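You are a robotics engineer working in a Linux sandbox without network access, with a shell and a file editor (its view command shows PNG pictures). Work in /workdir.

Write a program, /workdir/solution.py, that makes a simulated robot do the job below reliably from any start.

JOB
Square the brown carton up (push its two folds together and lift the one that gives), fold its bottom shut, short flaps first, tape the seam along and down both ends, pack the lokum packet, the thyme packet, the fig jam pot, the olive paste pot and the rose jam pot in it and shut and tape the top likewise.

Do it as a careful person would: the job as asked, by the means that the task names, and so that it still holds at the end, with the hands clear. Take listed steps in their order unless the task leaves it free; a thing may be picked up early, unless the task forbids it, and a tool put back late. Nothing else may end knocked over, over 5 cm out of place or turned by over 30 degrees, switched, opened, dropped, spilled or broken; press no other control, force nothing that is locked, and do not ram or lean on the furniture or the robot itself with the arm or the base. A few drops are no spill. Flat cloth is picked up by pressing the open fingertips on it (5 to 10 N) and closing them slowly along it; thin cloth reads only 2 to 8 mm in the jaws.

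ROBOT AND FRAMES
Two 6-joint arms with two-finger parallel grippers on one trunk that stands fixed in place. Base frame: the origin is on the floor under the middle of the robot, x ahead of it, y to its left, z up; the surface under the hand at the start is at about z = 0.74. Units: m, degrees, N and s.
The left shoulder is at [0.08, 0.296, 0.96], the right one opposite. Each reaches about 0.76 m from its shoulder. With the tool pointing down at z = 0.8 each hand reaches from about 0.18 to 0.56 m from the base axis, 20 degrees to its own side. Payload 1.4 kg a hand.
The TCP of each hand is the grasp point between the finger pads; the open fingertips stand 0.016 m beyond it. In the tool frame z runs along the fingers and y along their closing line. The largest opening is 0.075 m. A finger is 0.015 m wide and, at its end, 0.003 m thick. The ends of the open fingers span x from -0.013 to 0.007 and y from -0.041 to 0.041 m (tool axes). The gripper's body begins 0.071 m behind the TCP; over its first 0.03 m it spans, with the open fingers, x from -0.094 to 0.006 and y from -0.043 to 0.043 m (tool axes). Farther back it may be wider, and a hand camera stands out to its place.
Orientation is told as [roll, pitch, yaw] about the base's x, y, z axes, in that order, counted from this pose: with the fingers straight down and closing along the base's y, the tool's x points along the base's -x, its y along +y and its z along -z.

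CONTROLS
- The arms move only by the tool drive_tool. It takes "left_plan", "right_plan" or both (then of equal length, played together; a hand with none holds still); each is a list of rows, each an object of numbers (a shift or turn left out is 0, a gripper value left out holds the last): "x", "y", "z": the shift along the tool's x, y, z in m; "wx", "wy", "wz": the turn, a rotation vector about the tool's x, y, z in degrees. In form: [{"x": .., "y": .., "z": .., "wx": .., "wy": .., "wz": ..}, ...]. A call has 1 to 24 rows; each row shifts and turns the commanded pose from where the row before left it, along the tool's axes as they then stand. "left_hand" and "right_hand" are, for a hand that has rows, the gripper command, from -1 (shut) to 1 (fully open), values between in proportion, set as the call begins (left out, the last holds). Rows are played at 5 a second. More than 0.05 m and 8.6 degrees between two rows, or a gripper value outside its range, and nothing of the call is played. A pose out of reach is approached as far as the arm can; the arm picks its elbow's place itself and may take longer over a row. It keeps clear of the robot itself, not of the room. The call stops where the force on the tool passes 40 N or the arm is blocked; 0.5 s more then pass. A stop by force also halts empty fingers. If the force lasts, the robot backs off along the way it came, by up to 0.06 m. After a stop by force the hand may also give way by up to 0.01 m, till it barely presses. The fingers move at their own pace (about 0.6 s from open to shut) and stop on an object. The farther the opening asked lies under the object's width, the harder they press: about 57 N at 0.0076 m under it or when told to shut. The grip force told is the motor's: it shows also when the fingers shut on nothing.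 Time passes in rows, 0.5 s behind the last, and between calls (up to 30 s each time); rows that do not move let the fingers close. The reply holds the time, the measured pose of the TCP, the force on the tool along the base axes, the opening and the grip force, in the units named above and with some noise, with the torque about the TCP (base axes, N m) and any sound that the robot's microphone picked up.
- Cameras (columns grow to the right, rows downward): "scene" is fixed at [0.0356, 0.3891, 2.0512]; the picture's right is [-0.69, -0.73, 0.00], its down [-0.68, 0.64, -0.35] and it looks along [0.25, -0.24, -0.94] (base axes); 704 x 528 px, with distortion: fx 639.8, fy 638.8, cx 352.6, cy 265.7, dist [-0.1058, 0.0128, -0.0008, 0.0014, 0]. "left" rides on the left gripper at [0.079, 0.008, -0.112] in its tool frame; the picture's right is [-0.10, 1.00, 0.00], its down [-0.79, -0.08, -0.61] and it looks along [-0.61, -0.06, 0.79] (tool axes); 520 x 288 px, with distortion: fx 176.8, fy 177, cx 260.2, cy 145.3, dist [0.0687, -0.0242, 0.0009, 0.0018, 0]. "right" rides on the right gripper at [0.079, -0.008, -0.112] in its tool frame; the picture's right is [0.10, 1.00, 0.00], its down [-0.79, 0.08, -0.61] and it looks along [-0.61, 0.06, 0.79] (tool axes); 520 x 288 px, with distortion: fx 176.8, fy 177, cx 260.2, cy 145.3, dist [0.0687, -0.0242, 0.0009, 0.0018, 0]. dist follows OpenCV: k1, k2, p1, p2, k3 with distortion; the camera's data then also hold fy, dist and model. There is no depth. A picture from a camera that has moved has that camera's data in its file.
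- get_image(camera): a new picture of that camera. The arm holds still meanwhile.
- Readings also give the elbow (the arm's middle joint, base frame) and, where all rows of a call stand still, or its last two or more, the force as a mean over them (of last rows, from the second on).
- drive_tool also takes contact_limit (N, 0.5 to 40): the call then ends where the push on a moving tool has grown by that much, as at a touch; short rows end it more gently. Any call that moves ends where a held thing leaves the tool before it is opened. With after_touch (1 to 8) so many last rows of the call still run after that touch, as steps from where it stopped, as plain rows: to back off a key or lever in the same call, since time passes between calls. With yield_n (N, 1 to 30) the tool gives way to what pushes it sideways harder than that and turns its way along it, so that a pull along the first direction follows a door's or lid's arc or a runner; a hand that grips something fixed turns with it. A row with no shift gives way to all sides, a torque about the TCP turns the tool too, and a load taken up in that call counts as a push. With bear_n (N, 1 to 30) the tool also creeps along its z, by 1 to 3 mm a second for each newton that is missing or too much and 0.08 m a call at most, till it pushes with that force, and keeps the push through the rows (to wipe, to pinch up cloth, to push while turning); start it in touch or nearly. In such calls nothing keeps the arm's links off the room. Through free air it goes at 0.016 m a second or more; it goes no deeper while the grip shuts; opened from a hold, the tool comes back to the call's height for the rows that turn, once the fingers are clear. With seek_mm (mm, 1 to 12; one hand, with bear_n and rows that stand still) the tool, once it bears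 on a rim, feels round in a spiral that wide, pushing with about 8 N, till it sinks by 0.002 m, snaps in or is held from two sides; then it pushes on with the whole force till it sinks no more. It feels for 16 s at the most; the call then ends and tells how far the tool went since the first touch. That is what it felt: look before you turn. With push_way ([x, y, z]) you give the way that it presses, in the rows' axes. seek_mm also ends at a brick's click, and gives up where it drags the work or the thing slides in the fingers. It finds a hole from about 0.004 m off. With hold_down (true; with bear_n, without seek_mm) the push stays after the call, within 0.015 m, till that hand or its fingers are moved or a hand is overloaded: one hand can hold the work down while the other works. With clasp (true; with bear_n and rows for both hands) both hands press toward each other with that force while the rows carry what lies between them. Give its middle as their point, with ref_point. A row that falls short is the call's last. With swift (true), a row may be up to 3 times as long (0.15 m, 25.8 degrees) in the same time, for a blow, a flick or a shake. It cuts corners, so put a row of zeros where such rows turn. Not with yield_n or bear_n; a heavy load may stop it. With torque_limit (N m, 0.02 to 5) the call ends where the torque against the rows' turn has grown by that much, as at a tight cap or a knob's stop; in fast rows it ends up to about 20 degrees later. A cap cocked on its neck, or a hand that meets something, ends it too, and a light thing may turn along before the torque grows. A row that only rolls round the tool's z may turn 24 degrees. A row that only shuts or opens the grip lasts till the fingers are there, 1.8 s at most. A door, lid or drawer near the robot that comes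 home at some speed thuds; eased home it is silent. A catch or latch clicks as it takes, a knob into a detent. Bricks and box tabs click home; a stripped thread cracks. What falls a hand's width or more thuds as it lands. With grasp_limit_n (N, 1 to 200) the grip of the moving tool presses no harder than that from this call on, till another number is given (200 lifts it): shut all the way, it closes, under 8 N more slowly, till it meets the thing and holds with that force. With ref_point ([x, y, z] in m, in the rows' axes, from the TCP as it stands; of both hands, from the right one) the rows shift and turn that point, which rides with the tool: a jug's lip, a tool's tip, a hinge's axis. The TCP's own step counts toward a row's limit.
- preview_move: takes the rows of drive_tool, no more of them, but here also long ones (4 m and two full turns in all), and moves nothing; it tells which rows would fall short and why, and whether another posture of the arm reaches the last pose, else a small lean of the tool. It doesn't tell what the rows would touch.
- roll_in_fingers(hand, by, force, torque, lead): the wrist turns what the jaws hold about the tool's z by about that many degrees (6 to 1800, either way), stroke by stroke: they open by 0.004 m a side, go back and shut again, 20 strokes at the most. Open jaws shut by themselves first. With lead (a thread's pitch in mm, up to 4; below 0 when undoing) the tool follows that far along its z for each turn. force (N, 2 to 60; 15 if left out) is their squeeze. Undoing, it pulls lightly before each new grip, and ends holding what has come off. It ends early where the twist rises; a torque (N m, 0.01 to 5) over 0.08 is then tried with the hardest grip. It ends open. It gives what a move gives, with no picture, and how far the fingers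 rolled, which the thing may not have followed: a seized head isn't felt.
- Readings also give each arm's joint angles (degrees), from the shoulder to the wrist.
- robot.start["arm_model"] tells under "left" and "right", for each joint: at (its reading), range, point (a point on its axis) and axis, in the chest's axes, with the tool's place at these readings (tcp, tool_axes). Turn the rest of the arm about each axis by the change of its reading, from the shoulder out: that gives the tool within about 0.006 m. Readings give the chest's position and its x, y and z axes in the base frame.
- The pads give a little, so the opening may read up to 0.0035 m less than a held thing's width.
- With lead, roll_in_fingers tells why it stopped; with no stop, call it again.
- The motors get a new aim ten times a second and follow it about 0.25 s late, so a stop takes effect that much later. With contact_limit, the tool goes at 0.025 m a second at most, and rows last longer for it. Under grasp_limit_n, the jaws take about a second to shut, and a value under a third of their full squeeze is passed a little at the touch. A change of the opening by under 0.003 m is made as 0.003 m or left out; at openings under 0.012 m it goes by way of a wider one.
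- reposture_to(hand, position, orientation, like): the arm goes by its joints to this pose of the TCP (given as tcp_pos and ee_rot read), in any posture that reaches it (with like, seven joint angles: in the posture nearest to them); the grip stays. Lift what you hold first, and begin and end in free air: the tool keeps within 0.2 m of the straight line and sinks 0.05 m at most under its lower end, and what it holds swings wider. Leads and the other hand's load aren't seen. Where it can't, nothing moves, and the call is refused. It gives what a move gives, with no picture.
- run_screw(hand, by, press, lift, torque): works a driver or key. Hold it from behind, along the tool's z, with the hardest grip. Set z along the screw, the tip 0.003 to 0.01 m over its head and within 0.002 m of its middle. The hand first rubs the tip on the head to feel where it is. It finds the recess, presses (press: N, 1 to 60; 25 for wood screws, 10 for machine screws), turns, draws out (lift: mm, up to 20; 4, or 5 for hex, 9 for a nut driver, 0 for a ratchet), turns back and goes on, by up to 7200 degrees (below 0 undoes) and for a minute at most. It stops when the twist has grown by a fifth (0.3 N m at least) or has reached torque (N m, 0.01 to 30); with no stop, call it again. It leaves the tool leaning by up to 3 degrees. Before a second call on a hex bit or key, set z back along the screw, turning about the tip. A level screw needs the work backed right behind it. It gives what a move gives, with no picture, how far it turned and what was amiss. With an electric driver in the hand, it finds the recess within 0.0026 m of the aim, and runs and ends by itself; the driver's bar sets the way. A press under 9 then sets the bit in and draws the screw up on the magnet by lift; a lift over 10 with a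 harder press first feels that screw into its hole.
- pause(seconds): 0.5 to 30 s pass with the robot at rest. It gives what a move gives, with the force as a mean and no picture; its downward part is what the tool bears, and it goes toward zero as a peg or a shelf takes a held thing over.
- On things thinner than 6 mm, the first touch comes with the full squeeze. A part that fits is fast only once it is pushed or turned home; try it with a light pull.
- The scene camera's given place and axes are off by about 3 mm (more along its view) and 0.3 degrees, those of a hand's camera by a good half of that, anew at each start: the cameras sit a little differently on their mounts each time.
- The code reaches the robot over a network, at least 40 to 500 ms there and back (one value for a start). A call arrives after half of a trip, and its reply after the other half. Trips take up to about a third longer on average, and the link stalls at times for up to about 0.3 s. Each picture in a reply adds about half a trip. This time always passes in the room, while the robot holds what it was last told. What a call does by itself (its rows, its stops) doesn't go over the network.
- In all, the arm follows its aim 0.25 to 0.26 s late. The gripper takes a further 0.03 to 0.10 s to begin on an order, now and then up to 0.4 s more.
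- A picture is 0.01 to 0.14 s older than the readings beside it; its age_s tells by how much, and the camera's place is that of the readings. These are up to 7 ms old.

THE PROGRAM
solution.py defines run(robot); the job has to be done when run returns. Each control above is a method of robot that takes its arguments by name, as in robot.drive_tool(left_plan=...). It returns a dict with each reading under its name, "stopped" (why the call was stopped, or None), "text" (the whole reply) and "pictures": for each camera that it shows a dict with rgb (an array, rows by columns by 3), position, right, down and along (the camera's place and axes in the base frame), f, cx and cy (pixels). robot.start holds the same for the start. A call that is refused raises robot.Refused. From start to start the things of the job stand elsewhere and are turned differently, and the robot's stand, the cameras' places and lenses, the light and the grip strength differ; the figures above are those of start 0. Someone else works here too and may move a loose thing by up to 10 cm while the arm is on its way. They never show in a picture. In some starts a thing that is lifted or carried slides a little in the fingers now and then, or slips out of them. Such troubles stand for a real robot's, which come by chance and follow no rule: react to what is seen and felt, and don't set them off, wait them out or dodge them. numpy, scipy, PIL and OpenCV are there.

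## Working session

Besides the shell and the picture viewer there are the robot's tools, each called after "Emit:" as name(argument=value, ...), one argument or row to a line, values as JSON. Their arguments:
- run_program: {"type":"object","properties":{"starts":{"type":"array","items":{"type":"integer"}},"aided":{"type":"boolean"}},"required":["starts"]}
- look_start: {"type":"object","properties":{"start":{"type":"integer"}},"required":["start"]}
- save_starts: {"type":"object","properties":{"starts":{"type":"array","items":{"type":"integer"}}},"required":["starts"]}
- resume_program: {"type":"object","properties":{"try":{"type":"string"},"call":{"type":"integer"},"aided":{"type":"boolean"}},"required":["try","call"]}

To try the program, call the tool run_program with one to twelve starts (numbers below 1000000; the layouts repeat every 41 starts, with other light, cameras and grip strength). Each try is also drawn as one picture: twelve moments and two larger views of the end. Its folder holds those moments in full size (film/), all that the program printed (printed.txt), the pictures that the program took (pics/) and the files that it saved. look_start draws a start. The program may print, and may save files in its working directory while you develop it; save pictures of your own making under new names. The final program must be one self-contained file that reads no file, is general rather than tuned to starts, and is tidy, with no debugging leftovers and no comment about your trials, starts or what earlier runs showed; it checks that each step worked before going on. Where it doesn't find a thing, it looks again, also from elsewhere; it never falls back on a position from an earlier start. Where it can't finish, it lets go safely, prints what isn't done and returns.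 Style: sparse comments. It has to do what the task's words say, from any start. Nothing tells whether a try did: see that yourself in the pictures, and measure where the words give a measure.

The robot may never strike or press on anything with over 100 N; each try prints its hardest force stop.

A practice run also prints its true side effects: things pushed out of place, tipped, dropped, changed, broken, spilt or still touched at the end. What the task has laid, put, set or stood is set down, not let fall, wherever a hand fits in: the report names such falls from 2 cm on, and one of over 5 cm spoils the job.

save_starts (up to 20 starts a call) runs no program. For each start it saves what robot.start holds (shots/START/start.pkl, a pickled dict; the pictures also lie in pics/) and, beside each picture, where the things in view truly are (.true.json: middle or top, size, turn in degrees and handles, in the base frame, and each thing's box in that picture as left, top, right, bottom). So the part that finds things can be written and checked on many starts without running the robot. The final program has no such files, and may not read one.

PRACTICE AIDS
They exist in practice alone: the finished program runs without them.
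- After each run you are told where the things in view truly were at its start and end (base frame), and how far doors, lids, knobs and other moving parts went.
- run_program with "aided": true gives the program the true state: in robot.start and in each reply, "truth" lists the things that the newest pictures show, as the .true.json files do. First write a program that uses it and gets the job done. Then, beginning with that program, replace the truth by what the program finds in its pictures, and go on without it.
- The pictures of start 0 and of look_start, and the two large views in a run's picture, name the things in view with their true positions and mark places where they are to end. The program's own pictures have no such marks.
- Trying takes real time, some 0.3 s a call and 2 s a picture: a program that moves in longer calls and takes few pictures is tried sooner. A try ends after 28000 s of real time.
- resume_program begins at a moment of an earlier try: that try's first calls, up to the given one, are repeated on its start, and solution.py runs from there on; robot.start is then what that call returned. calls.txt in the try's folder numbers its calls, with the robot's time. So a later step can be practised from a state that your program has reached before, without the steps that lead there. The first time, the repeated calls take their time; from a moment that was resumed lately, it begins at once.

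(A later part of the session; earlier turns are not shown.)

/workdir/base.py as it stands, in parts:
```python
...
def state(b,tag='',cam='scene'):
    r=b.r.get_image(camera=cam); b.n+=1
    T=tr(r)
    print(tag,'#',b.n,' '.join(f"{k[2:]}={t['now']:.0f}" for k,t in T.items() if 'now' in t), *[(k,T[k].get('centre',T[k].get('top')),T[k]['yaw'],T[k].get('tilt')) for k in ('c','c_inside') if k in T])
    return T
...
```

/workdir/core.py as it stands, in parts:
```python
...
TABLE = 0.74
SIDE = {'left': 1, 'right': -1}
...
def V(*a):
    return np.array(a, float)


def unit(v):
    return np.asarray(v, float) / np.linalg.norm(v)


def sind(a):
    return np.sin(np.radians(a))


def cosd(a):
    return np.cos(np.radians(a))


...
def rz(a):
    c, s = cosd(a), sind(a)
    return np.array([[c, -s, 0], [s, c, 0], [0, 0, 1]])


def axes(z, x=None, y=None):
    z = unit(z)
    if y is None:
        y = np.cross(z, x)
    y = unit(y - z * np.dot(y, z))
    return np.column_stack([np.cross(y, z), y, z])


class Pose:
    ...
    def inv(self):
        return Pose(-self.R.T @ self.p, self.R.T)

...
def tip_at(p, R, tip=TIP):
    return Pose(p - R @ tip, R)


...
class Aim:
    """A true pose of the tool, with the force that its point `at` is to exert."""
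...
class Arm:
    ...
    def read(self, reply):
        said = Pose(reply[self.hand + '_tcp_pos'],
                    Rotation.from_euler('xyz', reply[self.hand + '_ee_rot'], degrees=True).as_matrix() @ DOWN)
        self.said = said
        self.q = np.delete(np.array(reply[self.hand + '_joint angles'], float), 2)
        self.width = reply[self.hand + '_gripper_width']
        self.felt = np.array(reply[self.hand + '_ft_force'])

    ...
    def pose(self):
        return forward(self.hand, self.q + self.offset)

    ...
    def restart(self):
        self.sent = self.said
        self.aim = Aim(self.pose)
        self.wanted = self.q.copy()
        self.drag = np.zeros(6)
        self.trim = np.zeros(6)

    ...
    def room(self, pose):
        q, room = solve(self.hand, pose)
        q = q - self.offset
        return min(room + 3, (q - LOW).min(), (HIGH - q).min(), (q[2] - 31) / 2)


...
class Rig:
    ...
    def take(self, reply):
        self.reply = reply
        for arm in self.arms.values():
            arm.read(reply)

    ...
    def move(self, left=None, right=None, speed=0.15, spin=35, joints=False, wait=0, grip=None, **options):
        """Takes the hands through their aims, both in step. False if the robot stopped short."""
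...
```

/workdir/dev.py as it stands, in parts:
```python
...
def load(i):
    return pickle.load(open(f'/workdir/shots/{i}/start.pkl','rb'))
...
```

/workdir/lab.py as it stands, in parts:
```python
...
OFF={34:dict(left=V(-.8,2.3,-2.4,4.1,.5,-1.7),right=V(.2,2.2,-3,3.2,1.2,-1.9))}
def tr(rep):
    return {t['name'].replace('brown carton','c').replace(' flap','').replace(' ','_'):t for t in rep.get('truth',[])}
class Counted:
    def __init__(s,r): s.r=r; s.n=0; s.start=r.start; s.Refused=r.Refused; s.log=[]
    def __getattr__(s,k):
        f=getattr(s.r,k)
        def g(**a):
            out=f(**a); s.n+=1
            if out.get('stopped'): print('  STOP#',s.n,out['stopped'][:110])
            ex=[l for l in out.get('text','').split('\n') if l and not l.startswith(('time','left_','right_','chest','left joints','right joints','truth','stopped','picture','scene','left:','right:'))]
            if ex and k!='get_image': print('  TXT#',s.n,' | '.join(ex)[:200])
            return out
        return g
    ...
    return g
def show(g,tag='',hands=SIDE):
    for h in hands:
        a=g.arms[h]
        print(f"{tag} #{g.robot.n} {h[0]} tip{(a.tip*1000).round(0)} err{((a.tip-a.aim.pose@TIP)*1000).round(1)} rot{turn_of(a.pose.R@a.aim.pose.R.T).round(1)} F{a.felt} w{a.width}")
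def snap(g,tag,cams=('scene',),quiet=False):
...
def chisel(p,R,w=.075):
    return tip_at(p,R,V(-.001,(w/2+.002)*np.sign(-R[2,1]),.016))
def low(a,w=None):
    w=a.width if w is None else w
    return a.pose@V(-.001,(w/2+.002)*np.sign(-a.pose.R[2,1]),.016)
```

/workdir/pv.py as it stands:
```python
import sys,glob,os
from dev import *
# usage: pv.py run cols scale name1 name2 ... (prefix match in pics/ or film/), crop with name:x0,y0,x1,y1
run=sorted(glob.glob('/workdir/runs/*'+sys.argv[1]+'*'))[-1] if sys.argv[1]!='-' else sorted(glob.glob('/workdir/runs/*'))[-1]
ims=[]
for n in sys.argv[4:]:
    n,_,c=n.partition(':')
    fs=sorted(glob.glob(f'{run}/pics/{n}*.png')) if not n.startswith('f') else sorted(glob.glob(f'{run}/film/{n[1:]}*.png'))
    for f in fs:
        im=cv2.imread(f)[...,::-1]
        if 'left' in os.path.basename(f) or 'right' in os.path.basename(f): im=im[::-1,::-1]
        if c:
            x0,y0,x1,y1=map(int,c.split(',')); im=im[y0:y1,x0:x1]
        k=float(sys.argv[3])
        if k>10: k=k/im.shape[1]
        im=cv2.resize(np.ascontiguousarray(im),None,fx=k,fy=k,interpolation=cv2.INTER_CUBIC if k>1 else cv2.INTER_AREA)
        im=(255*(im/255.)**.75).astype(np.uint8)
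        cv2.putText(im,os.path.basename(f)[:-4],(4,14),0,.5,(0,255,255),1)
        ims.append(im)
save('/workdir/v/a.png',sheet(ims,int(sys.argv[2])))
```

Emit:
run_program(
  starts=[34],
  aided=true,
)

```text
start 34: the program ran to its end; ended at 18 s after 17 calls; force stops 0; side effects: w carton left bottom is still touched; w carton right bottom is still touched; w carton front bottom is still touched; picture: runs/011_start34/film.png
truly, at the start (base frame, m): brown carton middle [0.444, -0.048, 0.742], turned -100.0 degrees; lokum packet middle [0.545, 0.395, 0.759], turned -77.0 degrees; brown carton inside top [0.4, -0.04, 0.813], turned -100.0 degrees; thyme packet middle [0.571, 0.278, 0.761], turned -77.0 degrees; fig jam pot middle [0.614, 0.441, 0.765], turned -77.0 degrees; olive paste pot middle [0.632, 0.363, 0.765], turned -77.0 degrees; rose jam pot middle [0.649, 0.285, 0.765], turned -77.0 degrees; brown carton left bottom flap middle [0.368, -0.004, 0.748], turned to 0.0 degrees (shut 90.0, open 0.0); brown carton front bottom flap middle [0.359, -0.033, 0.742], turned to 0.0 degrees (shut 90.0, open 0.0); brown carton back bottom flap middle [0.334, -0.171, 0.751], turned to 0.0 degrees (shut 90.0, open 0.0); brown carton left wall middle [0.449, -0.019, 0.748], turned to 2.0 degrees (shut 90.0, open 0.0); brown carton back wall middle [0.419, -0.186, 0.751], turned to 178.0 degrees (shut 90.0, open 0.0); brown carton left top flap middle [0.53, -0.033, 0.748], turned to 0.0 degrees (shut 90.0, open 0.0); brown carton front top flap middle [0.529, -0.063, 0.742], turned to 0.0 degrees (shut 90.0, open 0.0); brown carton back top flap middle [0.504, -0.201, 0.751], turned to 0.0 degrees (shut 90.0, open 0.0)
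truly, at the end (base frame, m): brown carton middle [0.454, -0.05, 0.743], turned -102.0 degrees; lokum packet middle [0.545, 0.395, 0.759], turned -77.0 degrees; brown carton inside top [0.411, -0.04, 0.816], turned -102.0 degrees; thyme packet middle [0.571, 0.278, 0.761], turned -77.0 degrees; fig jam pot middle [0.614, 0.441, 0.765], turned -77.0 degrees; olive paste pot middle [0.632, 0.363, 0.765], turned -77.0 degrees; rose jam pot middle [0.649, 0.285, 0.765], turned -77.0 degrees; brown carton front bottom flap middle [0.369, -0.032, 0.743], turned to -1.8 degrees (shut 90.0, open 0.0); brown carton left bottom flap middle [0.381, 0.002, 0.773], turned to 3.2 degrees (shut 90.0, open 0.0); brown carton right bottom flap middle [0.34, -0.193, 0.777], turned to 6.6 degrees (shut 90.0, open 0.0); brown carton back bottom flap middle [0.344, -0.158, 0.807], turned to -5.1 degrees (shut 90.0, open 0.0); brown carton left wall middle [0.462, -0.014, 0.774], turned to 22.9 degrees (shut 90.0, open 0.0); brown carton right wall middle [0.42, -0.211, 0.773], turned to 22.9 degrees (shut 90.0, open 0.0); brown carton back wall middle [0.428, -0.175, 0.803], turned to 157.1 degrees (shut 90.0, open 0.0); brown carton left top flap middle [0.542, -0.031, 0.773], turned to 0.0 degrees (shut 90.0, open 0.0); brown carton front top flap middle [0.538, -0.067, 0.743], turned to 0.5 degrees (shut 90.0, open 0.0)
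truly, parts that move: brown carton left bottom flap turns from 90 (shut) to 0 (open) degrees: 0 at the start, 0 to 3.2 on the way, 3.2 at the end; brown carton front bottom flap turns from 90 (shut) to 0 (open) degrees: 0 at the start, -1.8 to 0 on the way, -1.8 at the end; brown carton back bottom flap turns from 90 (shut) to 0 (open) degrees: 0 at the start, -5.1 to 0 on the way, -5.1 at the end; brown carton left wall turns from 90 (shut) to 0 (open) degrees: 2 at the start, 2 to 22.9 on the way, 22.9 at the end; brown carton back wall turns from 90 (shut) to 0 (open) degrees: 178 at the start, 157.1 to 178 on the way, 157.1 at the end; brown carton left top flap turns from 90 (shut) to 0 (open) degrees: 0 at the start, 0 to 0 on the way, 0 at the end; brown carton front top flap turns from 90 (shut) to 0 (open) degrees: 0 at the start, 0 to 0.5 on the way, 0.5 at the end; brown carton back top flap turns from 90 (shut) to 0 (open) degrees: 0 at the start, 0 to 0 on the way, 0 at the end
1 L [ 114.9 -143.7   49.3] [-0.6  1.9  2.8] R [ 369.5 -106.6   49.5] [ 3.  -1.4 -2.5]
2 L [ 113.8 -138.7   12. ] [-0.9 -0.1  1.7] R [ 365.5 -105.8   11.2] [-0.4 -1.7  2.1]
3 L [ 114.4 -137.7    1.5] [-3.2  2.2  4.4] R [ 361.7 -105.    -2.4] [ 0.1 -1.8  3.7]
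4 L [ 113.  -138.5    2.5] [ 0.  -2.2 -3.8] R [ 361.7 -105.    -2.4] [-0.2 -2.1  4.1]
5 L [ 114.7 -114.     5.4] [-1.9  3.1  0.6] R [ 361.6 -105.4   -2.3] [ 0.  -2.1  3.4]
a #6 bb=0 bt=0 bw=178 fb=0 ft=0 lb=0 lt=0 lw=2 c[0.452, -0.051, 0.742] y-102 t0 gun[0.514, -0.446, 0.769] y7 t0
6 L [ 115.1 -116.3    0.7] [-5.3  2.5 12.6] R [ 361.6 -105.1   -2.4] [-0.1 -0.8  3.1]
b #9 bb=0 bt=0 bw=178 fb=-0 ft=0 lb=0 lt=0 lw=2 c[0.452, -0.051, 0.742] y-102 t0 gun[0.514, -0.446, 0.769] y7 t0
7 L [ 115.3 -116.1    1. ] [-4.5  2.9 10.9] R [ 335.1 -106.4   -1.8] [ 1.4 -8.2  0.1]
15 L [ 115.1 -115.9    1.2] [-3.3  3.  12.5] R [ 326.5 -105.4   28.1] [-0.7 -1.4 -4.4]
c #13 bb=-0 bt=0 bw=164 fb=-1 ft=0 lb=0 lt=0 lw=16 rb=2 c[0.453, -0.051, 0.743] y-102 t0 gun[0.514, -0.446, 0.769] y7 t0
30 L [ 114.6 -114.9    2.3] [-3.8  1.7 13.4] R [ 316.7 -102.4   53.8] [ 0.  -4.1 -8.6]
d #17 bb=-5 bt=0 bw=157 fb=-2 ft=0 lb=3 lt=0 lw=23 rb=7 rw=23 c[0.454, -0.05, 0.743] y-102 t1
```

```bash
cd /workdir; cut -c1-150 runs/011_start34/calls.txt; ls runs/011_start34; python pv.py - 2 1.3 sa_left sd_left sd_right sd_scene:150,150,670,438
```

```text
1 4.6 s drive_tool
2 6.0 s drive_tool
3 7.3 s drive_tool
4 8.5 s drive_tool
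5 10.1 s drive_tool
6 10.2 s get_image
7 11.8 s drive_tool
8 11.8 s get_image
9 11.9 s get_image
10 14.0 s drive_tool
11 15.9 s drive_tool
12 16.0 s get_image
13 16.1 s get_image
14 18.0 s drive_tool
15 18.0 s get_image
16 18.2 s get_image
17 18.3 s get_image
calls.txt
film
film.png
pics
printed.txt
solution.py
```

View /workdir/v/a.png

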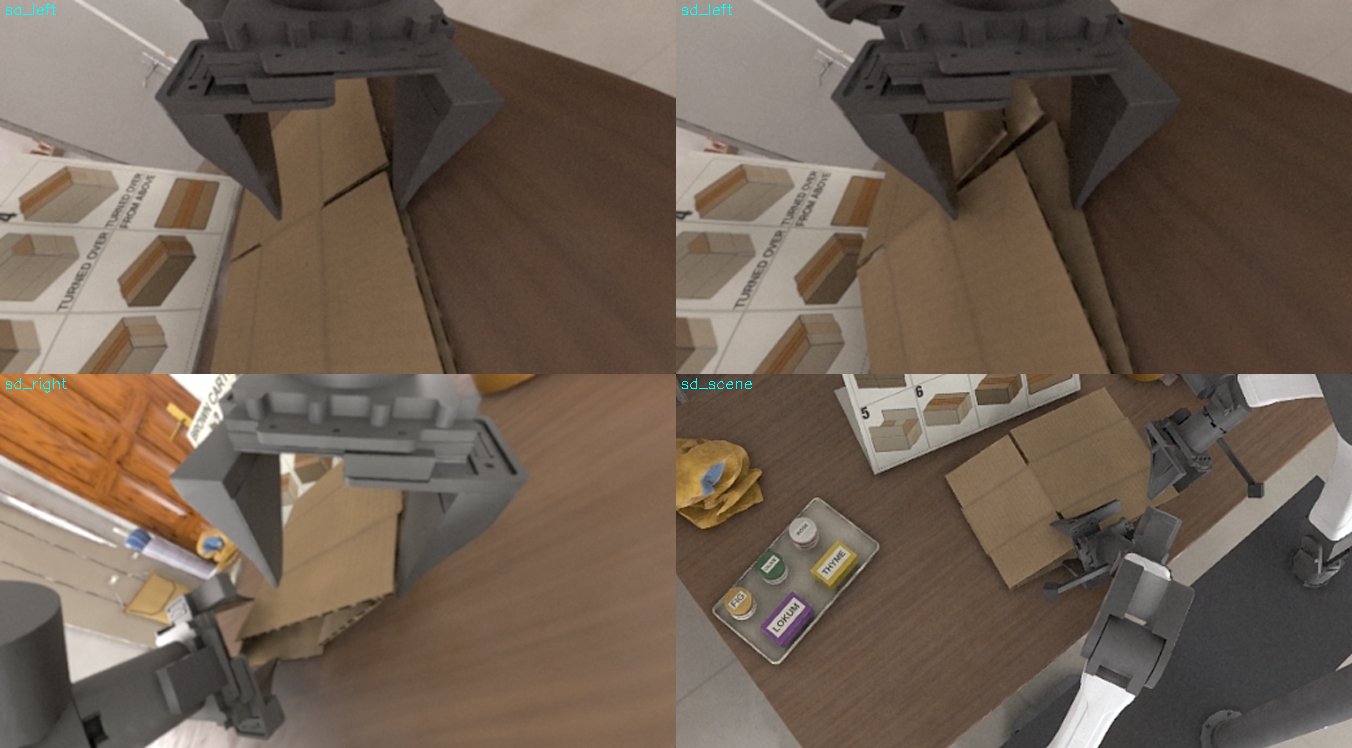

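```bash
cd /workdir
python - <<'E'
s=open('lab.py').read()
a=s.index('class Counted'); b=s.index('def show')
s=s[:a]+'''import copy, atexit, glob
class Counted:
    def __init__(s,r): s.r=r; s.n=0; s.start=r.start; s.Refused=r.Refused; s.states={}; s.g=None
    def keep(s):
        if s.g is not None:
            d={k:v for k,v in s.g.__dict__.items() if k not in ('robot','reply')}
            s.states[s.n]=pickle.dumps(d)
    def dump(s):
        s.keep(); pickle.dump(s.states,open('state.pkl','wb'))
    def __getattr__(s,k):
        f=getattr(s.r,k)
        def g(**a):
            s.keep()
            out=f(**a); s.n+=1
            if out.get('stopped'): print('  STOP#',s.n,out['stopped'][:110])
            ex=[l for l in out.get('text','').split('\\n') if l and not l.startswith(('time','left_','right_','chest','left joints','right joints','truth','stopped','picture','scene','left:','right:'))]
            if ex and k!='get_image': print('  TXT#',s.n,' | '.join(ex)[:200])
            return out
        return g
def lab(robot,st=34,resume=None,cls=Rig):
    c=Counted(robot)
    if resume:
        d=sorted(glob.glob(f'/workdir/runs/{resume[0]}*'))[-1]
        c.states={k:v for k,v in pickle.load(open(d+'/state.pkl','rb')).items() if k<=resume[1]}; c.n=resume[1]
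        g=cls.__new__(cls); g.__dict__.update(pickle.loads(c.states[c.n])); g.robot=c; g.reply=robot.start
    else:
        g=cls(c); g.mem={}
        if st:
            for h in SIDE: g.arms[h].offset=OFF[st][h]; g.arms[h].restart()
    c.g=g; atexit.register(c.dump); LAB.append(c)
    return g
LAB=[]
def done():
    for c in LAB: c.dump()
'''+s[b:]
open('lab.py','w').write(s)
E
cat > solution.py <<'E'
import sys
sys.path.insert(0,'/workdir')
from lab import *
def run(robot):
    g=lab(robot); T=tr(robot.start)
    R=rz(T['c']['yaw']); u,v=R[:,0],R[:,1]
    F=Pose(V(*T['c']['centre'][:2],TABLE)-.1*u,R)
    RL=axes(v-Z,x=-u); RC=axes(-u-Z,x=-v)
    L=lambda *p: chisel(F@p,RL)
    C=lambda *p: chisel(F@p,RC)
    def sh(t): print(t,'L',(F.inv()@low(g.left)*1000).round(1),g.left.felt,'R',(F.inv()@low(g.right)*1000).round(1),g.right.felt)
    vr=-.105
    g.move(left=L(.115,-.145,.05),right=C(.37,vr,.05),grip=dict(left=1,right=1),joints=True)
    g.move(left=L(.115,-.14,.012),right=C(.365,vr,.012),speed=.06)
    g.move(left=Aim(L(.115,-.138,0),-1*Z),right=Aim(C(.36,vr,0),-1*Z),speed=.03,wait=1)
    z0=(F.inv()@low(g.left))[2]
    g.move(left=L(.115,-.138,z0+.005),speed=.03,wait=1)
    g.move(left=L(.115,-.114,z0+.005),speed=.03,wait=1)
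    g.move(left=Aim(L(.115,-.113,z0+.003),-10*Z+2*v),speed=.03,wait=1)
    g.move(right=[Aim(C(.328,vr,0),-1*u-.5*Z)],speed=.03,wait=1); sh(7)
    arc=lambda a,r=.125,f=2: Aim(C(.2+r*cosd(a)+.005*sind(a),vr,.0035+r*sind(a)-.005*cosd(a)),f*V(*(-sind(a)*u+cosd(a)*Z)))
    g.move(right=[arc(8),arc(17)],speed=.03,wait=1); sh(15); snap(g,'c',['scene'])
    g.move(right=[arc(8,f=0),arc(2,f=0)],speed=.03,wait=1); sh(2); snap(g,'d',['scene'])
    g.move(left=L(.115,-.15,.02),speed=.06); T=snap(g,'e',['scene'])
    R=rz(T['c']['yaw']); u,v=R[:,0],R[:,1]
    F=Pose(V(*T['c']['centre'][:2],TABLE)-.1*u,R); g.mem['F']=F
    RS=axes(u-Z,x=-v); RR=axes(-u-Z,x=-v)
    print(g.left.room(tip_at(F@(0,0,0),RS)),g.left.room(tip_at(F@(0,0,0),axes(u-Z,x=v))))
    g.move(right=C(.38,vr,.02))
    g.move(left=[L(.1,-.16,.08),tip_at(F@(-.03,0,.06),RS)],right=[C(.39,vr,.05),tip_at(F@(.38,0,.05),RR)],grip=dict(left=-1,right=-1))
    snap(g,'f',['scene','left','right'])
    done()
E
```

```text
(no output)
```

Emit:
run_program(
  starts=[34],
  aided=true,
)

```text
start 34: the program ran to its end; ended at 26 s after 18 calls; force stops 0; side effects: none; picture: runs/012_start34/film.png
truly, at the start (base frame, m): brown carton middle [0.444, -0.048, 0.742], turned -100.0 degrees; lokum packet middle [0.545, 0.395, 0.759], turned -77.0 degrees; brown carton inside top [0.4, -0.04, 0.813], turned -100.0 degrees; thyme packet middle [0.571, 0.278, 0.761], turned -77.0 degrees; fig jam pot middle [0.614, 0.441, 0.765], turned -77.0 degrees; olive paste pot middle [0.632, 0.363, 0.765], turned -77.0 degrees; rose jam pot middle [0.649, 0.285, 0.765], turned -77.0 degrees; brown carton left bottom flap middle [0.368, -0.004, 0.748], turned to 0.0 degrees (shut 90.0, open 0.0); brown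 carton front bottom flap middle [0.359, -0.033, 0.742], turned to 0.0 degrees (shut 90.0, open 0.0); brown carton back bottom flap middle [0.334, -0.171, 0.751], turned to 0.0 degrees (shut 90.0, open 0.0); brown carton left wall middle [0.449, -0.019, 0.748], turned to 2.0 degrees (shut 90.0, open 0.0); brown carton back wall middle [0.419, -0.186, 0.751], turned to 178.0 degrees (shut 90.0, open 0.0); brown carton left top flap middle [0.53, -0.033, 0.748], turned to 0.0 degrees (shut 90.0, open 0.0); brown carton front top flap middle [0.529, -0.063, 0.742], turned to 0.0 degrees (shut 90.0, open 0.0); brown carton back top flap middle [0.504, -0.201, 0.751], turned to 0.0 degrees (shut 90.0, open 0.0)
truly, at the end (base frame, m): brown carton middle [0.443, -0.042, 0.742], turned -101.0 degrees; lokum packet middle [0.545, 0.395, 0.759], turned -77.0 degrees; brown carton inside top [0.399, -0.034, 0.814], turned -101.0 degrees; thyme packet middle [0.571, 0.278, 0.761], turned -77.0 degrees; fig jam pot middle [0.614, 0.441, 0.765], turned -77.0 degrees; olive paste pot middle [0.632, 0.363, 0.765], turned -77.0 degrees; rose jam pot middle [0.649, 0.285, 0.765], turned -77.0 degrees; brown carton left wall middle [0.448, -0.012, 0.751], turned to 4.1 degrees (shut 90.0, open 0.0); brown carton right wall middle [0.411, -0.209, 0.747], turned to 4.1 degrees (shut 90.0, open 0.0); brown carton left top flap middle [0.529, -0.027, 0.751], turned to 0.0 degrees (shut 90.0, open 0.0); brown carton right bottom flap middle [0.33, -0.194, 0.748], turned to 1.3 degrees (shut 90.0, open 0.0); brown carton back wall middle [0.417, -0.179, 0.756], turned to 175.9 degrees (shut 90.0, open 0.0); brown carton left bottom flap middle [0.367, 0.003, 0.751], turned to 0.0 degrees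 (shut 90.0, open 0.0); brown carton back bottom flap middle [0.332, -0.163, 0.756], turned to -0.8 degrees (shut 90.0, open 0.0); brown carton front top flap middle [0.527, -0.057, 0.742], turned to 0.1 degrees (shut 90.0, open 0.0); brown carton back top flap middle [0.502, -0.195, 0.756], turned to 0.0 degrees (shut 90.0, open 0.0)
truly, parts that move: brown carton left bottom flap turns from 90 (shut) to 0 (open) degrees: 0 at the start, 0 to 0 on the way, 0 at the end; brown carton front bottom flap turns from 90 (shut) to 0 (open) degrees: 0 at the start, -0.3 to 0 on the way, -0 at the end; brown carton back bottom flap turns from 90 (shut) to 0 (open) degrees: 0 at the start, -0.8 to 0 on the way, -0.8 at the end; brown carton left wall turns from 90 (shut) to 0 (open) degrees: 2 at the start, 2 to 17.7 on the way, 4.1 at the end; brown carton back wall turns from 90 (shut) to 0 (open) degrees: 178 at the start, 162.3 to 178 on the way, 175.9 at the end; brown carton left top flap turns from 90 (shut) to 0 (open) degrees: 0 at the start, 0 to 0 on the way, 0 at the end; brown carton front top flap turns from 90 (shut) to 0 (open) degrees: 0 at the start, 0 to 0.1 on the way, 0.1 at the end; brown carton back top flap turns from 90 (shut) to 0 (open) degrees: 0 at the start, 0 to 0 on the way, 0 at the end
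7 L [ 115.  -116.6    1.1] [-3.4  2.3 12.2] R [ 334.9 -105.7   -1.8] [ 0.5 -7.4  0.1]
15 L [ 115.  -116.6    1.1] [-3.7  3.7 12.7] R [ 325.7 -105.8   32.8] [ 0.8 -4.5 -4.3]
c #9 bb=-1 bt=0 bw=162 fb=-0 ft=0 lb=0 lt=0 lw=18 c[0.451, -0.05, 0.742] y-102 t0 gun[0.514, -0.446, 0.769] y7 t0
2 L [ 115.1 -115.7    1.4] [-3.   3.  13.1] R [ 331.2 -105.5    0.1] [ 0.5 -1.3  2.4]
d #11 bb=-1 bt=0 bw=174 fb=-0 ft=0 lb=0 lt=0 lw=6 c[0.451, -0.05, 0.742] y-102 t0 gun[0.514, -0.446, 0.769] y7 t0
e #13 bb=-1 bt=0 bw=175 fb=-0 ft=0 lb=0 lt=0 lw=5 c[0.443, -0.042, 0.742] y-101 t0 gun[0.514, -0.446, 0.769] y7 t0
19.927773632462582 -53.51699183493389
f #18 bb=-1 bt=0 bw=176 fb=-0 ft=0 lb=0 lt=0 lw=4 rb=1 rw=4 c[0.443, -0.042, 0.742] y-101 t0 gun[0.514, -0.446, 0.769] y7 t0
```

```bash
cd /workdir
cat > solution.py <<'E'
import sys
sys.path.insert(0,'/workdir')
from lab import *
def run(robot):
    g=lab(robot); T=tr(robot.start)
    R=rz(T['c']['yaw']); u,v=R[:,0],R[:,1]
    F=Pose(V(*T['c']['centre'][:2],TABLE)-.1*u,R)
    RL=axes(v*sind(32)-Z*cosd(32),x=-u); RC=axes(-u-Z,x=-v)
    L=lambda *p: chisel(F@p,RL,0.002)
    C=lambda *p: chisel(F@p,RC)
    def sh(t): print(t,'L',(F.inv()@low(g.left,.002)*1000).round(1),g.left.felt,'R',(F.inv()@low(g.right)*1000).round(1),g.right.felt)
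    vr=-.105
    g.move(left=L(.115,-.145,.05),right=C(.37,vr,.05),grip=dict(left=-1,right=1),joints=True)
    g.move(left=L(.115,-.14,.012),right=C(.365,vr,.012),speed=.06)
    g.move(left=Aim(L(.115,-.138,0),-1*Z),right=Aim(C(.36,vr,0),-1*Z),speed=.03,wait=1)
    z0=(F.inv()@low(g.left,.002))[2]; print(z0)
    g.move(left=L(.115,-.138,z0+.005),speed=.03,wait=1)
    g.move(left=L(.115,-.116,z0+.005),speed=.03,wait=1); sh(5)
    g.move(left=Aim(L(.115,-.115,z0+.003),-10*Z+2*v),speed=.03,wait=1); sh(6); snap(g,'a',['left'])
    g.move(right=[Aim(C(.328,vr,0),-1*u-.5*Z)],speed=.03,wait=1); sh(7)
    arc=lambda a,r=.125,f=2: Aim(C(.2+r*cosd(a)+.005*sind(a),vr,.0035+r*sind(a)-.005*cosd(a)),f*V(*(-sind(a)*u+cosd(a)*Z)))
    g.move(right=[arc(8),arc(17),arc(30)],speed=.03,wait=1); sh(30); snap(g,'b',['scene','left'])
    g.move(right=[arc(45)],speed=.04,wait=1); sh(45); snap(g,'c',['scene'])
    g.move(right=[arc(30,f=0),arc(15,f=0),arc(5,f=0)],speed=.05,wait=1); sh(2); snap(g,'d',['scene'])
    g.move(right=[arc(15),arc(30),arc(45),arc(60)],speed=.05,wait=1); sh(60); snap(g,'e',['scene'])
    g.move(right=[arc(45,f=0),arc(30,f=0),arc(15,f=0)],speed=.05,wait=1); sh(2); snap(g,'f',['scene'])
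    g.take(g.robot.pause(seconds=10)); snap(g,'g',['scene','left','right'])
    g.mem['F']=F
    done()
E
```

```text
(no output)
```

Emit:
run_program(
  starts=[34],
  aided=true,
)

```text
start 34: the program ran to its end; ended at 40 s after 23 calls; force stops 0; side effects: w carton right bottom is still touched; w carton front bottom is still touched; picture: runs/013_start34/film.png
truly, at the start (base frame, m): brown carton middle [0.444, -0.048, 0.742], turned -100.0 degrees; lokum packet middle [0.545, 0.395, 0.759], turned -77.0 degrees; brown carton inside top [0.4, -0.04, 0.813], turned -100.0 degrees; thyme packet middle [0.571, 0.278, 0.761], turned -77.0 degrees; fig jam pot middle [0.614, 0.441, 0.765], turned -77.0 degrees; olive paste pot middle [0.632, 0.363, 0.765], turned -77.0 degrees; rose jam pot middle [0.649, 0.285, 0.765], turned -77.0 degrees; brown carton left bottom flap middle [0.368, -0.004, 0.748], turned to 0.0 degrees (shut 90.0, open 0.0); brown carton front bottom flap middle [0.359, -0.033, 0.742], turned to 0.0 degrees (shut 90.0, open 0.0); brown carton back bottom flap middle [0.334, -0.171, 0.751], turned to 0.0 degrees (shut 90.0, open 0.0); brown carton left wall middle [0.449, -0.019, 0.748], turned to 2.0 degrees (shut 90.0, open 0.0); brown carton back wall middle [0.419, -0.186, 0.751], turned to 178.0 degrees (shut 90.0, open 0.0); brown carton left top flap middle [0.53, -0.033, 0.748], turned to 0.0 degrees (shut 90.0, open 0.0); brown carton front top flap middle [0.529, -0.063, 0.742], turned to 0.0 degrees (shut 90.0, open 0.0); brown carton back top flap middle [0.504, -0.201, 0.751], turned to 0.0 degrees (shut 90.0, open 0.0)
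truly, at the end (base frame, m): brown carton middle [0.454, -0.049, 0.742], turned -102.0 degrees; lokum packet middle [0.545, 0.395, 0.759], turned -77.0 degrees; brown carton inside top [0.41, -0.04, 0.813], turned -102.0 degrees; thyme packet middle [0.571, 0.278, 0.761], turned -77.0 degrees; fig jam pot middle [0.614, 0.441, 0.765], turned -77.0 degrees; olive paste pot middle [0.632, 0.363, 0.765], turned -77.0 degrees; rose jam pot middle [0.649, 0.285, 0.765], turned -77.0 degrees; brown carton front bottom flap middle [0.369, -0.032, 0.742], turned to -0.0 degrees (shut 90.0, open 0.0); brown carton left bottom flap middle [0.38, 0.0, 0.766], turned to 0.2 degrees (shut 90.0, open 0.0); brown carton right bottom flap middle [0.339, -0.197, 0.763], turned to 1.0 degrees (shut 90.0, open 0.0); brown carton back bottom flap middle [0.342, -0.163, 0.788], turned to -1.4 degrees (shut 90.0, open 0.0); brown carton right wall middle [0.42, -0.214, 0.763], turned to 17.3 degrees (shut 90.0, open 0.0); brown carton left wall middle [0.46, -0.016, 0.766], turned to 17.3 degrees (shut 90.0, open 0.0); brown carton back wall middle [0.427, -0.18, 0.787], turned to 162.7 degrees (shut 90.0, open 0.0); brown carton front top flap middle [0.538, -0.067, 0.742], turned to 0.5 degrees (shut 90.0, open 0.0); brown carton left top flap middle [0.541, -0.033, 0.766], turned to 0.0 degrees (shut 90.0, open 0.0)
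truly, parts that move: brown carton left bottom flap turns from 90 (shut) to 0 (open) degrees: 0 at the start, 0 to 0.2 on the way, 0.2 at the end; brown carton front bottom flap turns from 90 (shut) to 0 (open) degrees: 0 at the start, -1.4 to 0 on the way, -0 at the end; brown carton back bottom flap turns from 90 (shut) to 0 (open) degrees: 0 at the start, -1.4 to 0 on the way, -1.4 at the end; brown carton left wall turns from 90 (shut) to 0 (open) degrees: 2 at the start, 2 to 54.8 on the way, 17.3 at the end; brown carton back wall turns from 90 (shut) to 0 (open) degrees: 178 at the start, 125.2 to 178 on the way, 162.7 at the end; brown carton left top flap turns from 90 (shut) to 0 (open) degrees: 0 at the start, 0 to 0 on the way, 0 at the end; brown carton front top flap turns from 90 (shut) to 0 (open) degrees: 0 at the start, 0 to 0.5 on the way, 0.5 at the end; brown carton back top flap turns from 90 (shut) to 0 (open) degrees: 0 at the start, 0 to 0 on the way, 0 at the end
-0.0010130718513506887
5 L [ 113.8 -117.     3. ] [-2.2  3.2  0.6] R [ 361.4 -104.9   -2.3] [-0.2 -2.2  3.5]
6 L [ 115.  -118.4    0.3] [-3.5  0.6 10.8] R [ 361.4 -104.9   -2.3] [-0.6 -2.2  3.2]
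a #7 bb=0 bt=0 bw=178 fb=-0 ft=0 lb=0 lt=0 lw=2 c[0.452, -0.051, 0.742] y-102 t0 gun[0.514, -0.446, 0.769] y7 t0
7 L [ 114.7 -118.6    0.2] [-3.7  1.2 12. ] R [ 334.8 -106.1   -1.6] [-0.1 -6.4 -0.5]
30 L [ 113.9 -117.9   -0.2] [-3.2  1.  11.3] R [ 314.7 -103.7   60. ] [-2.2 -3.  -2.9]
b #11 bb=-1 bt=0 bw=152 fb=-1 ft=0 lb=0 lt=0 lw=28 rb=2 rt=-0 rw=28 c[0.453, -0.049, 0.743] y-102 t0
45 L [ 113.9 -117.9   -0.2] [-2.5  1.9 11.9] R [ 293.8 -102.8   85.7] [ 0.  -1.8 -3.9]
c #13 bb=-1 bt=0 bw=138 fb=-1 lb=0 lw=42 rb=3 rt=-0 rw=42 c[0.453, -0.049, 0.742] y-102 t0
2 L [ 113.9 -117.9   -0.2] [-3.2  1.8 11.9] R [ 329.6 -106.1    7.2] [-1.5 -0.2  3.2]
d #15 bb=-1 bt=0 bw=171 fb=-0 lb=0 lw=9 rb=1 rt=-0 rw=9 c[0.453, -0.049, 0.742] y-102 t0
60 L [ 113.9 -117.9   -0.2] [-3.9  1.7 11.7] R [ 267.6 -102.7  107.5] [-0.4 -2.2 -4.2]
e #17 bb=-1 bw=125 fb=-1 ft=0 lb=0 lw=55 rb=6 rt=-0 rw=55 c[0.453, -0.049, 0.742] y-102 t0
2 L [ 113.7 -117.7   -0.1] [-3.3  1.5 12.2] R [ 326.1 -106.8   28.8] [ 0.3 -0.5  2. ]
f #19 bb=-1 bw=163 fb=-0 ft=0 lb=0 lw=17 rb=1 rt=-0 rw=17 c[0.454, -0.049, 0.742] y-102 t0
g #23 bb=-1 bt=0 bw=163 fb=-0 ft=0 lb=0 lt=0 lw=17 rb=1 rt=-0 rw=17 c[0.454, -0.049, 0.742] y-102 t0 gun[0.514, -0.446, 0.769] y7 t0
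```

```bash
cd /workdir
cat > solution.py <<'E'
import sys
sys.path.insert(0,'/workdir')
from lab import *
def frame(T):
    R=rz(T['c']['yaw']); return Pose(V(*T['c']['centre'][:2],TABLE)-.1*R[:,0],R)
def run(robot):
    g=lab(robot,resume=('013',23)); F=g.mem['F']; u,v=F.R[:,0],F.R[:,1]
    RL=axes(v*sind(32)-Z*cosd(32),x=-u); RC=axes(-u-Z,x=-v)
    L=lambda *p: chisel(F@p,RL,0.002)
    C=lambda *p: chisel(F@p,RC)
    vr=-.105
    arc=lambda a,r=.125,f=2: Aim(C(.2+r*cosd(a)+.005*sind(a),vr,.0035+r*sind(a)-.005*cosd(a)),f*V(*(-sind(a)*u+cosd(a)*Z)))
    g.move(right=[arc(a) for a in (30,45,60,75,85)],speed=.06,wait=1); snap(g,'a')
    g.move(right=[arc(a,f=0) for a in (70,55,40,25,12)]+[C(.38,vr,.03)],speed=.08); snap(g,'b')
    g.move(left=L(.115,-.15,.03),speed=.06); T=snap(g,'c')
    F=frame(T); u,v=F.R[:,0],F.R[:,1]; g.mem['F']=F; th=T['c_left_wall']['now']
    RS=axes(u*sind(45)-Z*cosd(45),x=-v); RR=axes(-u*sind(35)-Z*cosd(35),x=-v)
    S=lambda d,z: tip_at(F@(d,0,z),RS)
    def fold(a): return V(.2+.14*cosd(a),0,.0035+.14*sind(a))
    def P(a,f,out=0):
        d=unit(F.R@fold(a)); return Aim(tip_at(F@fold(a)+(.006+out)*u+.012*RR[:,2]*V(0,0,1)-.004*u,RR),-f*d)
    g.move(left=[L(.08,-.17,.1),S(-.04,.05)],right=[C(.39,vr,.06),P(th,0,.03)],grip=dict(right=-1))
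    g.move(left=S(-.02,.01),speed=.06); g.move(left=[Aim(S(-.015,0),-2*Z),Aim(S(-.005,0),-2*Z)],right=[P(th,0,.015),P(th,0,0)],speed=.03)
    snap(g,'d',['scene','right','left'])
    def sh(t): print(t,'L',(F.inv()@g.left.tip*1000).round(1),g.left.felt,'R',(F.inv()@g.right.tip*1000).round(1),g.right.felt)
    for a in (60,90,110):
        n=int((a-th)/10)+1; A=np.linspace(th,a,n+1)[1:]; th=a
        g.move(left=[Aim(S(-.005,0),-3*Z+3*u)]*n,right=[P(b,4) for b in A],speed=.06,wait=1); sh(a); snap(g,f'e{a}',['scene','right'])
    done()
E
```

```text
(no output)
```

Emit:
resume_program(
  try="013_start34",
  call=23,
  aided=true,
)

```text
start 34: the program ran to its end; ended at 66 s after 21 calls; force stops 0; side effects: w carton right is still touched; w carton left is still touched; w carton right top is still touched; picture: runs/014_start34/film.png
truly, at the start (base frame, m): brown carton middle [0.444, -0.048, 0.742], turned -100.0 degrees; lokum packet middle [0.545, 0.395, 0.759], turned -77.0 degrees; brown carton inside top [0.4, -0.04, 0.813], turned -100.0 degrees; thyme packet middle [0.571, 0.278, 0.761], turned -77.0 degrees; fig jam pot middle [0.614, 0.441, 0.765], turned -77.0 degrees; olive paste pot middle [0.632, 0.363, 0.765], turned -77.0 degrees; rose jam pot middle [0.649, 0.285, 0.765], turned -77.0 degrees; brown carton left bottom flap middle [0.368, -0.004, 0.748], turned to 0.0 degrees (shut 90.0, open 0.0); brown carton front bottom flap middle [0.359, -0.033, 0.742], turned to 0.0 degrees (shut 90.0, open 0.0); brown carton back bottom flap middle [0.334, -0.171, 0.751], turned to 0.0 degrees (shut 90.0, open 0.0); brown carton left wall middle [0.449, -0.019, 0.748], turned to 2.0 degrees (shut 90.0, open 0.0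); brown carton back wall middle [0.419, -0.186, 0.751], turned to 178.0 degrees (shut 90.0, open 0.0); brown carton left top flap middle [0.53, -0.033, 0.748], turned to 0.0 degrees (shut 90.0, open 0.0); brown carton front top flap middle [0.529, -0.063, 0.742], turned to 0.0 degrees (shut 90.0, open 0.0); brown carton back top flap middle [0.504, -0.201, 0.751], turned to 0.0 degrees (shut 90.0, open 0.0)
truly, at the end (base frame, m): brown carton middle [0.48, -0.025, 0.801], turned -100.0 degrees; lokum packet middle [0.545, 0.395, 0.759], turned -77.0 degrees; brown carton inside top [0.447, 0.025, 0.861], turned -100.0 degrees; thyme packet middle [0.571, 0.278, 0.761], turned -77.0 degrees; fig jam pot middle [0.614, 0.441, 0.765], turned -77.0 degrees; olive paste pot middle [0.632, 0.363, 0.765], turned -77.0 degrees; rose jam pot middle [0.649, 0.285, 0.765], turned -77.0 degrees; brown carton right wall middle [0.466, -0.117, 0.93], turned to 45.1 degrees (shut 90.0, open 0.0); brown carton left wall middle [0.495, 0.047, 0.814], turned to 45.1 degrees (shut 90.0, open 0.0); brown carton right bottom flap middle [0.385, -0.1, 0.933], turned to 0.2 degrees (shut 90.0, open 0.0); brown carton left bottom flap middle [0.415, 0.063, 0.816], turned to 0.2 degrees (shut 90.0, open 0.0); brown carton back wall middle [0.481, -0.045, 0.943], turned to 134.9 degrees (shut 90.0, open 0.0); brown carton back bottom flap middle [0.396, -0.027, 0.946], turned to -1.2 degrees (shut 90.0, open 0.0); brown carton left top flap middle [0.576, 0.03, 0.811], turned to 0.0 degrees (shut 90.0, open 0.0); brown carton right top flap middle [0.546, -0.133, 0.928], turned to 0.0 degrees (shut 90.0, open 0.0); brown carton front bottom flap middle [0.396, -0.008, 0.804], turned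 to 0.0 degrees (shut 90.0, open 0.0)
truly, parts that move: brown carton left bottom flap turns from 90 (shut) to 0 (open) degrees: 0 at the start, 0 to 0.2 on the way, 0.2 at the end; brown carton front bottom flap turns from 90 (shut) to 0 (open) degrees: 0 at the start, -1.4 to 0 on the way, 0 at the end; brown carton back bottom flap turns from 90 (shut) to 0 (open) degrees: 0 at the start, -1.4 to 0 on the way, -1.2 at the end; brown carton left wall turns from 90 (shut) to 0 (open) degrees: 2 at the start, 2 to 77.9 on the way, 45.1 at the end; brown carton back wall turns from 90 (shut) to 0 (open) degrees: 178 at the start, 102.1 to 178 on the way, 134.9 at the end; brown carton left top flap turns from 90 (shut) to 0 (open) degrees: 0 at the start, 0 to 0 on the way, 0 at the end; brown carton front top flap turns from 90 (shut) to 0 (open) degrees: 0 at the start, 0 to 0.5 on the way, 0.5 at the end; brown carton back top flap turns from 90 (shut) to 0 (open) degrees: 0 at the start, 0 to 0 on the way, 0 at the end
a #25 bb=-1 bt=0 bw=102 fb=-0 ft=0 lb=0 lw=78 rb=8 rw=78 c[0.454, -0.049, 0.742] y-102 t0
b #27 bb=-1 bw=162 fb=-0 ft=0 lb=0 lt=0 lw=18 rb=0 rw=18 c[0.454, -0.049, 0.742] y-102 t0
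c #29 bb=-1 bt=0 bw=162 fb=-0 lb=0 lt=0 lw=18 rb=0 rw=18 c[0.452, -0.047, 0.742] y-102 t0
d #35 bb=-1 bt=0 bw=162 ft=0 lb=0 lt=0 lw=18 rb=0 rw=18 c[0.453, -0.044, 0.742] y-102 t0
60 L [-11.5  -1.5  -4.7] [3.9 5.8 2.2] R [267.4  -3.1 112.7] [-0.6 -2.1 -1.5]
e60 #38 bb=-1 bt=0 bw=122 fb=0 lb=0 lt=0 lw=58 rb=0 rt=-0 rw=58 c[0.462, -0.039, 0.742] y-105 t0
90 L [-11.5  -1.5  -4.7] [3.7 4.9 3.1] R [200.1  -2.8 130.4] [-3.4 -2.4  0.8]
e90 #41 bb=-1 bw=127 fb=0 lb=0 lt=0 lw=53 rb=0 rt=0 rw=53 c[0.474, -0.036, 0.778] y-103 t20
110 L [-11.5  -1.5  -4.7] [3.5 5.5 2.1] R [157.   -1.5 119.7] [-5.6 -2.7  1.5]
e110 #44 bb=-1 bw=135 fb=0 lb=0 lt=0 lw=45 rb=0 rt=0 rw=45 c[0.48, -0.025, 0.801] y-100 t36
```

```bash
cd /workdir
cat > solution.py <<'E'
import sys
sys.path.insert(0,'/workdir')
from lab import *
def frame(T):
    R=rz(T['c']['yaw']); return Pose(V(*T['c']['centre'][:2],TABLE)-.1*R[:,0],R)
def run(robot):
    g=lab(robot,resume=('014',25)); F=g.mem['F']; u,v=F.R[:,0],F.R[:,1]
    RL=axes(v*sind(32)-Z*cosd(32),x=-u); RC=axes(-u-Z,x=-v)
    L=lambda *p: chisel(F@p,RL,0.002)
    C=lambda *p: chisel(F@p,RC)
    vr=-.105
    arc=lambda a,r=.125,f=2: Aim(C(.2+r*cosd(a)+.005*sind(a),vr,.0035+r*sind(a)-.005*cosd(a)),f*V(*(-sind(a)*u+cosd(a)*Z)))
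    g.take(g.robot.pause(seconds=30)); snap(g,'a')
    g.move(right=[arc(a,f=0) for a in (70,55,40,25,12)]+[C(.38,vr,.03)],speed=.08); snap(g,'b')
    g.move(left=L(.115,-.15,.03),speed=.06); T=snap(g,'c')
    F=frame(T); u,v=F.R[:,0],F.R[:,1]; g.mem['F']=F; th=T['c_left_wall']['now']
    RS=axes(u*sind(45)-Z*cosd(45),x=-v)
    S=lambda d,z: tip_at(F@(d,0,z),RS)
    def fold(a): return V(.2+.14*cosd(a),0,.0035+.14*sind(a))
    def P(a,f,out=0):
        RR=axes(-u*cosd(35+a/6)-Z*sind(35+a/6),x=-v); at=V(0,0,0)
        d=unit(F.R@(fold(a)-V(.03,0,0))); return Aim(tip_at(F@fold(a)-out*RR[:,2],RR,at),-f*d,at)
    g.move(left=[L(.08,-.17,.1),S(-.04,.05)],right=[C(.39,vr,.08),P(th,0,.03)],grip=dict(right=0))
    g.move(left=S(-.02,.01),speed=.06); g.move(left=[Aim(S(-.015,0),-2*Z),Aim(S(-.005,0),-2*Z)],right=[P(th,0,.015),P(th,0,0)],speed=.03)
    def sh(t): print(t,'L',(F.inv()@g.left.tip*1000).round(1),g.left.felt,'R',(F.inv()@g.right.pose.p*1000).round(1),g.right.felt)
    g.move(left=Aim(S(-.005,0),-3*Z+3*u),right=P(th,4),speed=.03); snap(g,'d',['scene','right'])
    for a in (60,90,110):
        n=int((a-th)/10)+1; A=np.linspace(th,a,n+1)[1:]; th=a
        g.move(left=[Aim(S(-.005,0),-3*Z+3*u)]*n,right=[P(b,6) for b in A],speed=.06,wait=1); sh(a); snap(g,f'e{a}',['scene','right'])
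    done()
E
```

```text
(no output)
```

Emit:
resume_program(
  try="014_start34",
  call=25,
  aided=true,
)

```text
start 34: the program ran to its end; ended at 97 s after 21 calls; force stops 0; side effects: w carton right is still touched; w carton back is still touched; w carton left is still touched; w carton left top is still touched; picture: runs/015_start34/film.png
truly, at the start (base frame, m): brown carton middle [0.444, -0.048, 0.742], turned -100.0 degrees; lokum packet middle [0.545, 0.395, 0.759], turned -77.0 degrees; brown carton inside top [0.4, -0.04, 0.813], turned -100.0 degrees; thyme packet middle [0.571, 0.278, 0.761], turned -77.0 degrees; fig jam pot middle [0.614, 0.441, 0.765], turned -77.0 degrees; olive paste pot middle [0.632, 0.363, 0.765], turned -77.0 degrees; rose jam pot middle [0.649, 0.285, 0.765], turned -77.0 degrees; brown carton left bottom flap middle [0.368, -0.004, 0.748], turned to 0.0 degrees (shut 90.0, open 0.0); brown carton front bottom flap middle [0.359, -0.033, 0.742], turned to 0.0 degrees (shut 90.0, open 0.0); brown carton back bottom flap middle [0.334, -0.171, 0.751], turned to 0.0 degrees (shut 90.0, open 0.0); brown carton left wall middle [0.449, -0.019, 0.748], turned to 2.0 degrees (shut 90.0, open 0.0); brown carton back wall middle [0.419, -0.186, 0.751], turned to 178.0 degrees (shut 90.0, open 0.0); brown carton left top flap middle [0.53, -0.033, 0.748], turned to 0.0 degrees (shut 90.0, open 0.0); brown carton front top flap middle [0.529, -0.063, 0.742], turned to 0.0 degrees (shut 90.0, open 0.0); brown carton back top flap middle [0.504, -0.201, 0.751], turned to 0.0 degrees (shut 90.0, open 0.0)
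truly, at the end (base frame, m): brown carton middle [0.466, -0.054, 0.744], turned -104.0 degrees; lokum packet middle [0.545, 0.395, 0.759], turned -77.0 degrees; brown carton inside top [0.422, -0.045, 0.815], turned -104.0 degrees; thyme packet middle [0.571, 0.278, 0.761], turned -77.0 degrees; fig jam pot middle [0.614, 0.441, 0.765], turned -77.0 degrees; olive paste pot middle [0.632, 0.363, 0.765], turned -77.0 degrees; rose jam pot middle [0.649, 0.285, 0.765], turned -77.0 degrees; brown carton left wall middle [0.496, 0.071, 0.812], turned to 114.2 degrees (shut 90.0, open 0.0); brown carton right wall middle [0.447, -0.126, 0.809], turned to 114.2 degrees (shut 90.0, open 0.0); brown carton left bottom flap middle [0.416, 0.091, 0.811], turned to 0.2 degrees (shut 90.0, open 0.0); brown carton right bottom flap middle [0.367, -0.106, 0.808], turned to 0.6 degrees (shut 90.0, open 0.0); brown carton back wall middle [0.478, 0.0, 0.876], turned to 65.8 degrees (shut 90.0, open 0.0); brown carton left top flap middle [0.576, 0.051, 0.812], turned to 0.4 degrees (shut 90.0, open 0.0); brown carton right top flap middle [0.527, -0.146, 0.809], turned to -0.0 degrees (shut 90.0, open 0.0); brown carton back bottom flap middle [0.394, 0.02, 0.877], turned to -1.2 degrees (shut 90.0, open 0.0); brown carton front bottom flap middle [0.382, -0.033, 0.744], turned to 1.3 degrees (shut 90.0, open 0.0)
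truly, parts that move: brown carton left bottom flap turns from 90 (shut) to 0 (open) degrees: 0 at the start, 0 to 0.2 on the way, 0.2 at the end; brown carton front bottom flap turns from 90 (shut) to 0 (open) degrees: 0 at the start, -0.9 to 1.3 on the way, 1.3 at the end; brown carton back bottom flap turns from 90 (shut) to 0 (open) degrees: 0 at the start, -1.4 to 0 on the way, -1.2 at the end; brown carton left wall turns from 90 (shut) to 0 (open) degrees: 2 at the start, 2 to 114.2 on the way, 114.2 at the end; brown carton back wall turns from 90 (shut) to 0 (open) degrees: 178 at the start, 65.8 to 178 on the way, 65.8 at the end; brown carton left top flap turns from 90 (shut) to 0 (open) degrees: 0 at the start, 0 to 0.4 on the way, 0.4 at the end; brown carton front top flap turns from 90 (shut) to 0 (open) degrees: 0 at the start, 0 to 0.5 on the way, 0.5 at the end; brown carton back top flap turns from 90 (shut) to 0 (open) degrees: 0 at the start, 0 to 0 on the way, 0 at the end
a #27 bb=-1 bt=0 bw=102 fb=-1 lb=0 lw=78 rb=8 rt=-0 rw=78 c[0.454, -0.049, 0.742] y-102 t0
b #29 bb=-1 bw=153 fb=-0 ft=0 lb=0 lt=0 lw=27 rb=1 rw=27 c[0.454, -0.049, 0.742] y-102 t0
c #31 bb=-1 bt=0 bw=153 fb=-0 lb=0 lt=0 lw=27 rb=1 rw=27 c[0.452, -0.047, 0.742] y-102 t0
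d #37 bb=-1 bt=0 bw=152 ft=0 lb=0 lt=0 lw=28 rb=1 rt=-0 rw=28 c[0.451, -0.05, 0.742] y-102 t0
60 L [ 0.4 -3.2 -5.1] [1.2 2.6 1.7] R [272.5   0.1 122. ] [ 1.  -7.3 -0.1]
e60 #40 bb=-1 bt=0 bw=132 lb=0 lt=0 lw=48 rb=1 rt=-0 rw=48 c[0.457, -0.051, 0.748] y-102 t3
90 L [-3.9 -2.6 -5.3] [0.4 4.1 3.2] R [230.8  13.8 152.4] [ -6.9 -19.4  12.8]
e90 #43 bb=-1 bt=0 bw=120 lb=0 lt=0 lw=60 rb=1 rt=-0 rw=60 c[0.472, -0.049, 0.755] y-102 t7
  STOP# 44 stopped in row 6 (right hand): the held thing left the tool; the commanded pose is now the measured one
110 L [-4.8 -2.6 -4.5] [ 0.5  0.2 -0.9] R [154.4   0.2 136.5] [ 1.1 -0.3  1.3]
e110 #46 bb=-1 bw=66 fb=1 lb=0 lt=0 lw=114 rb=1 rt=-0 rw=114 c[0.466, -0.054, 0.744] y-104 t1
```

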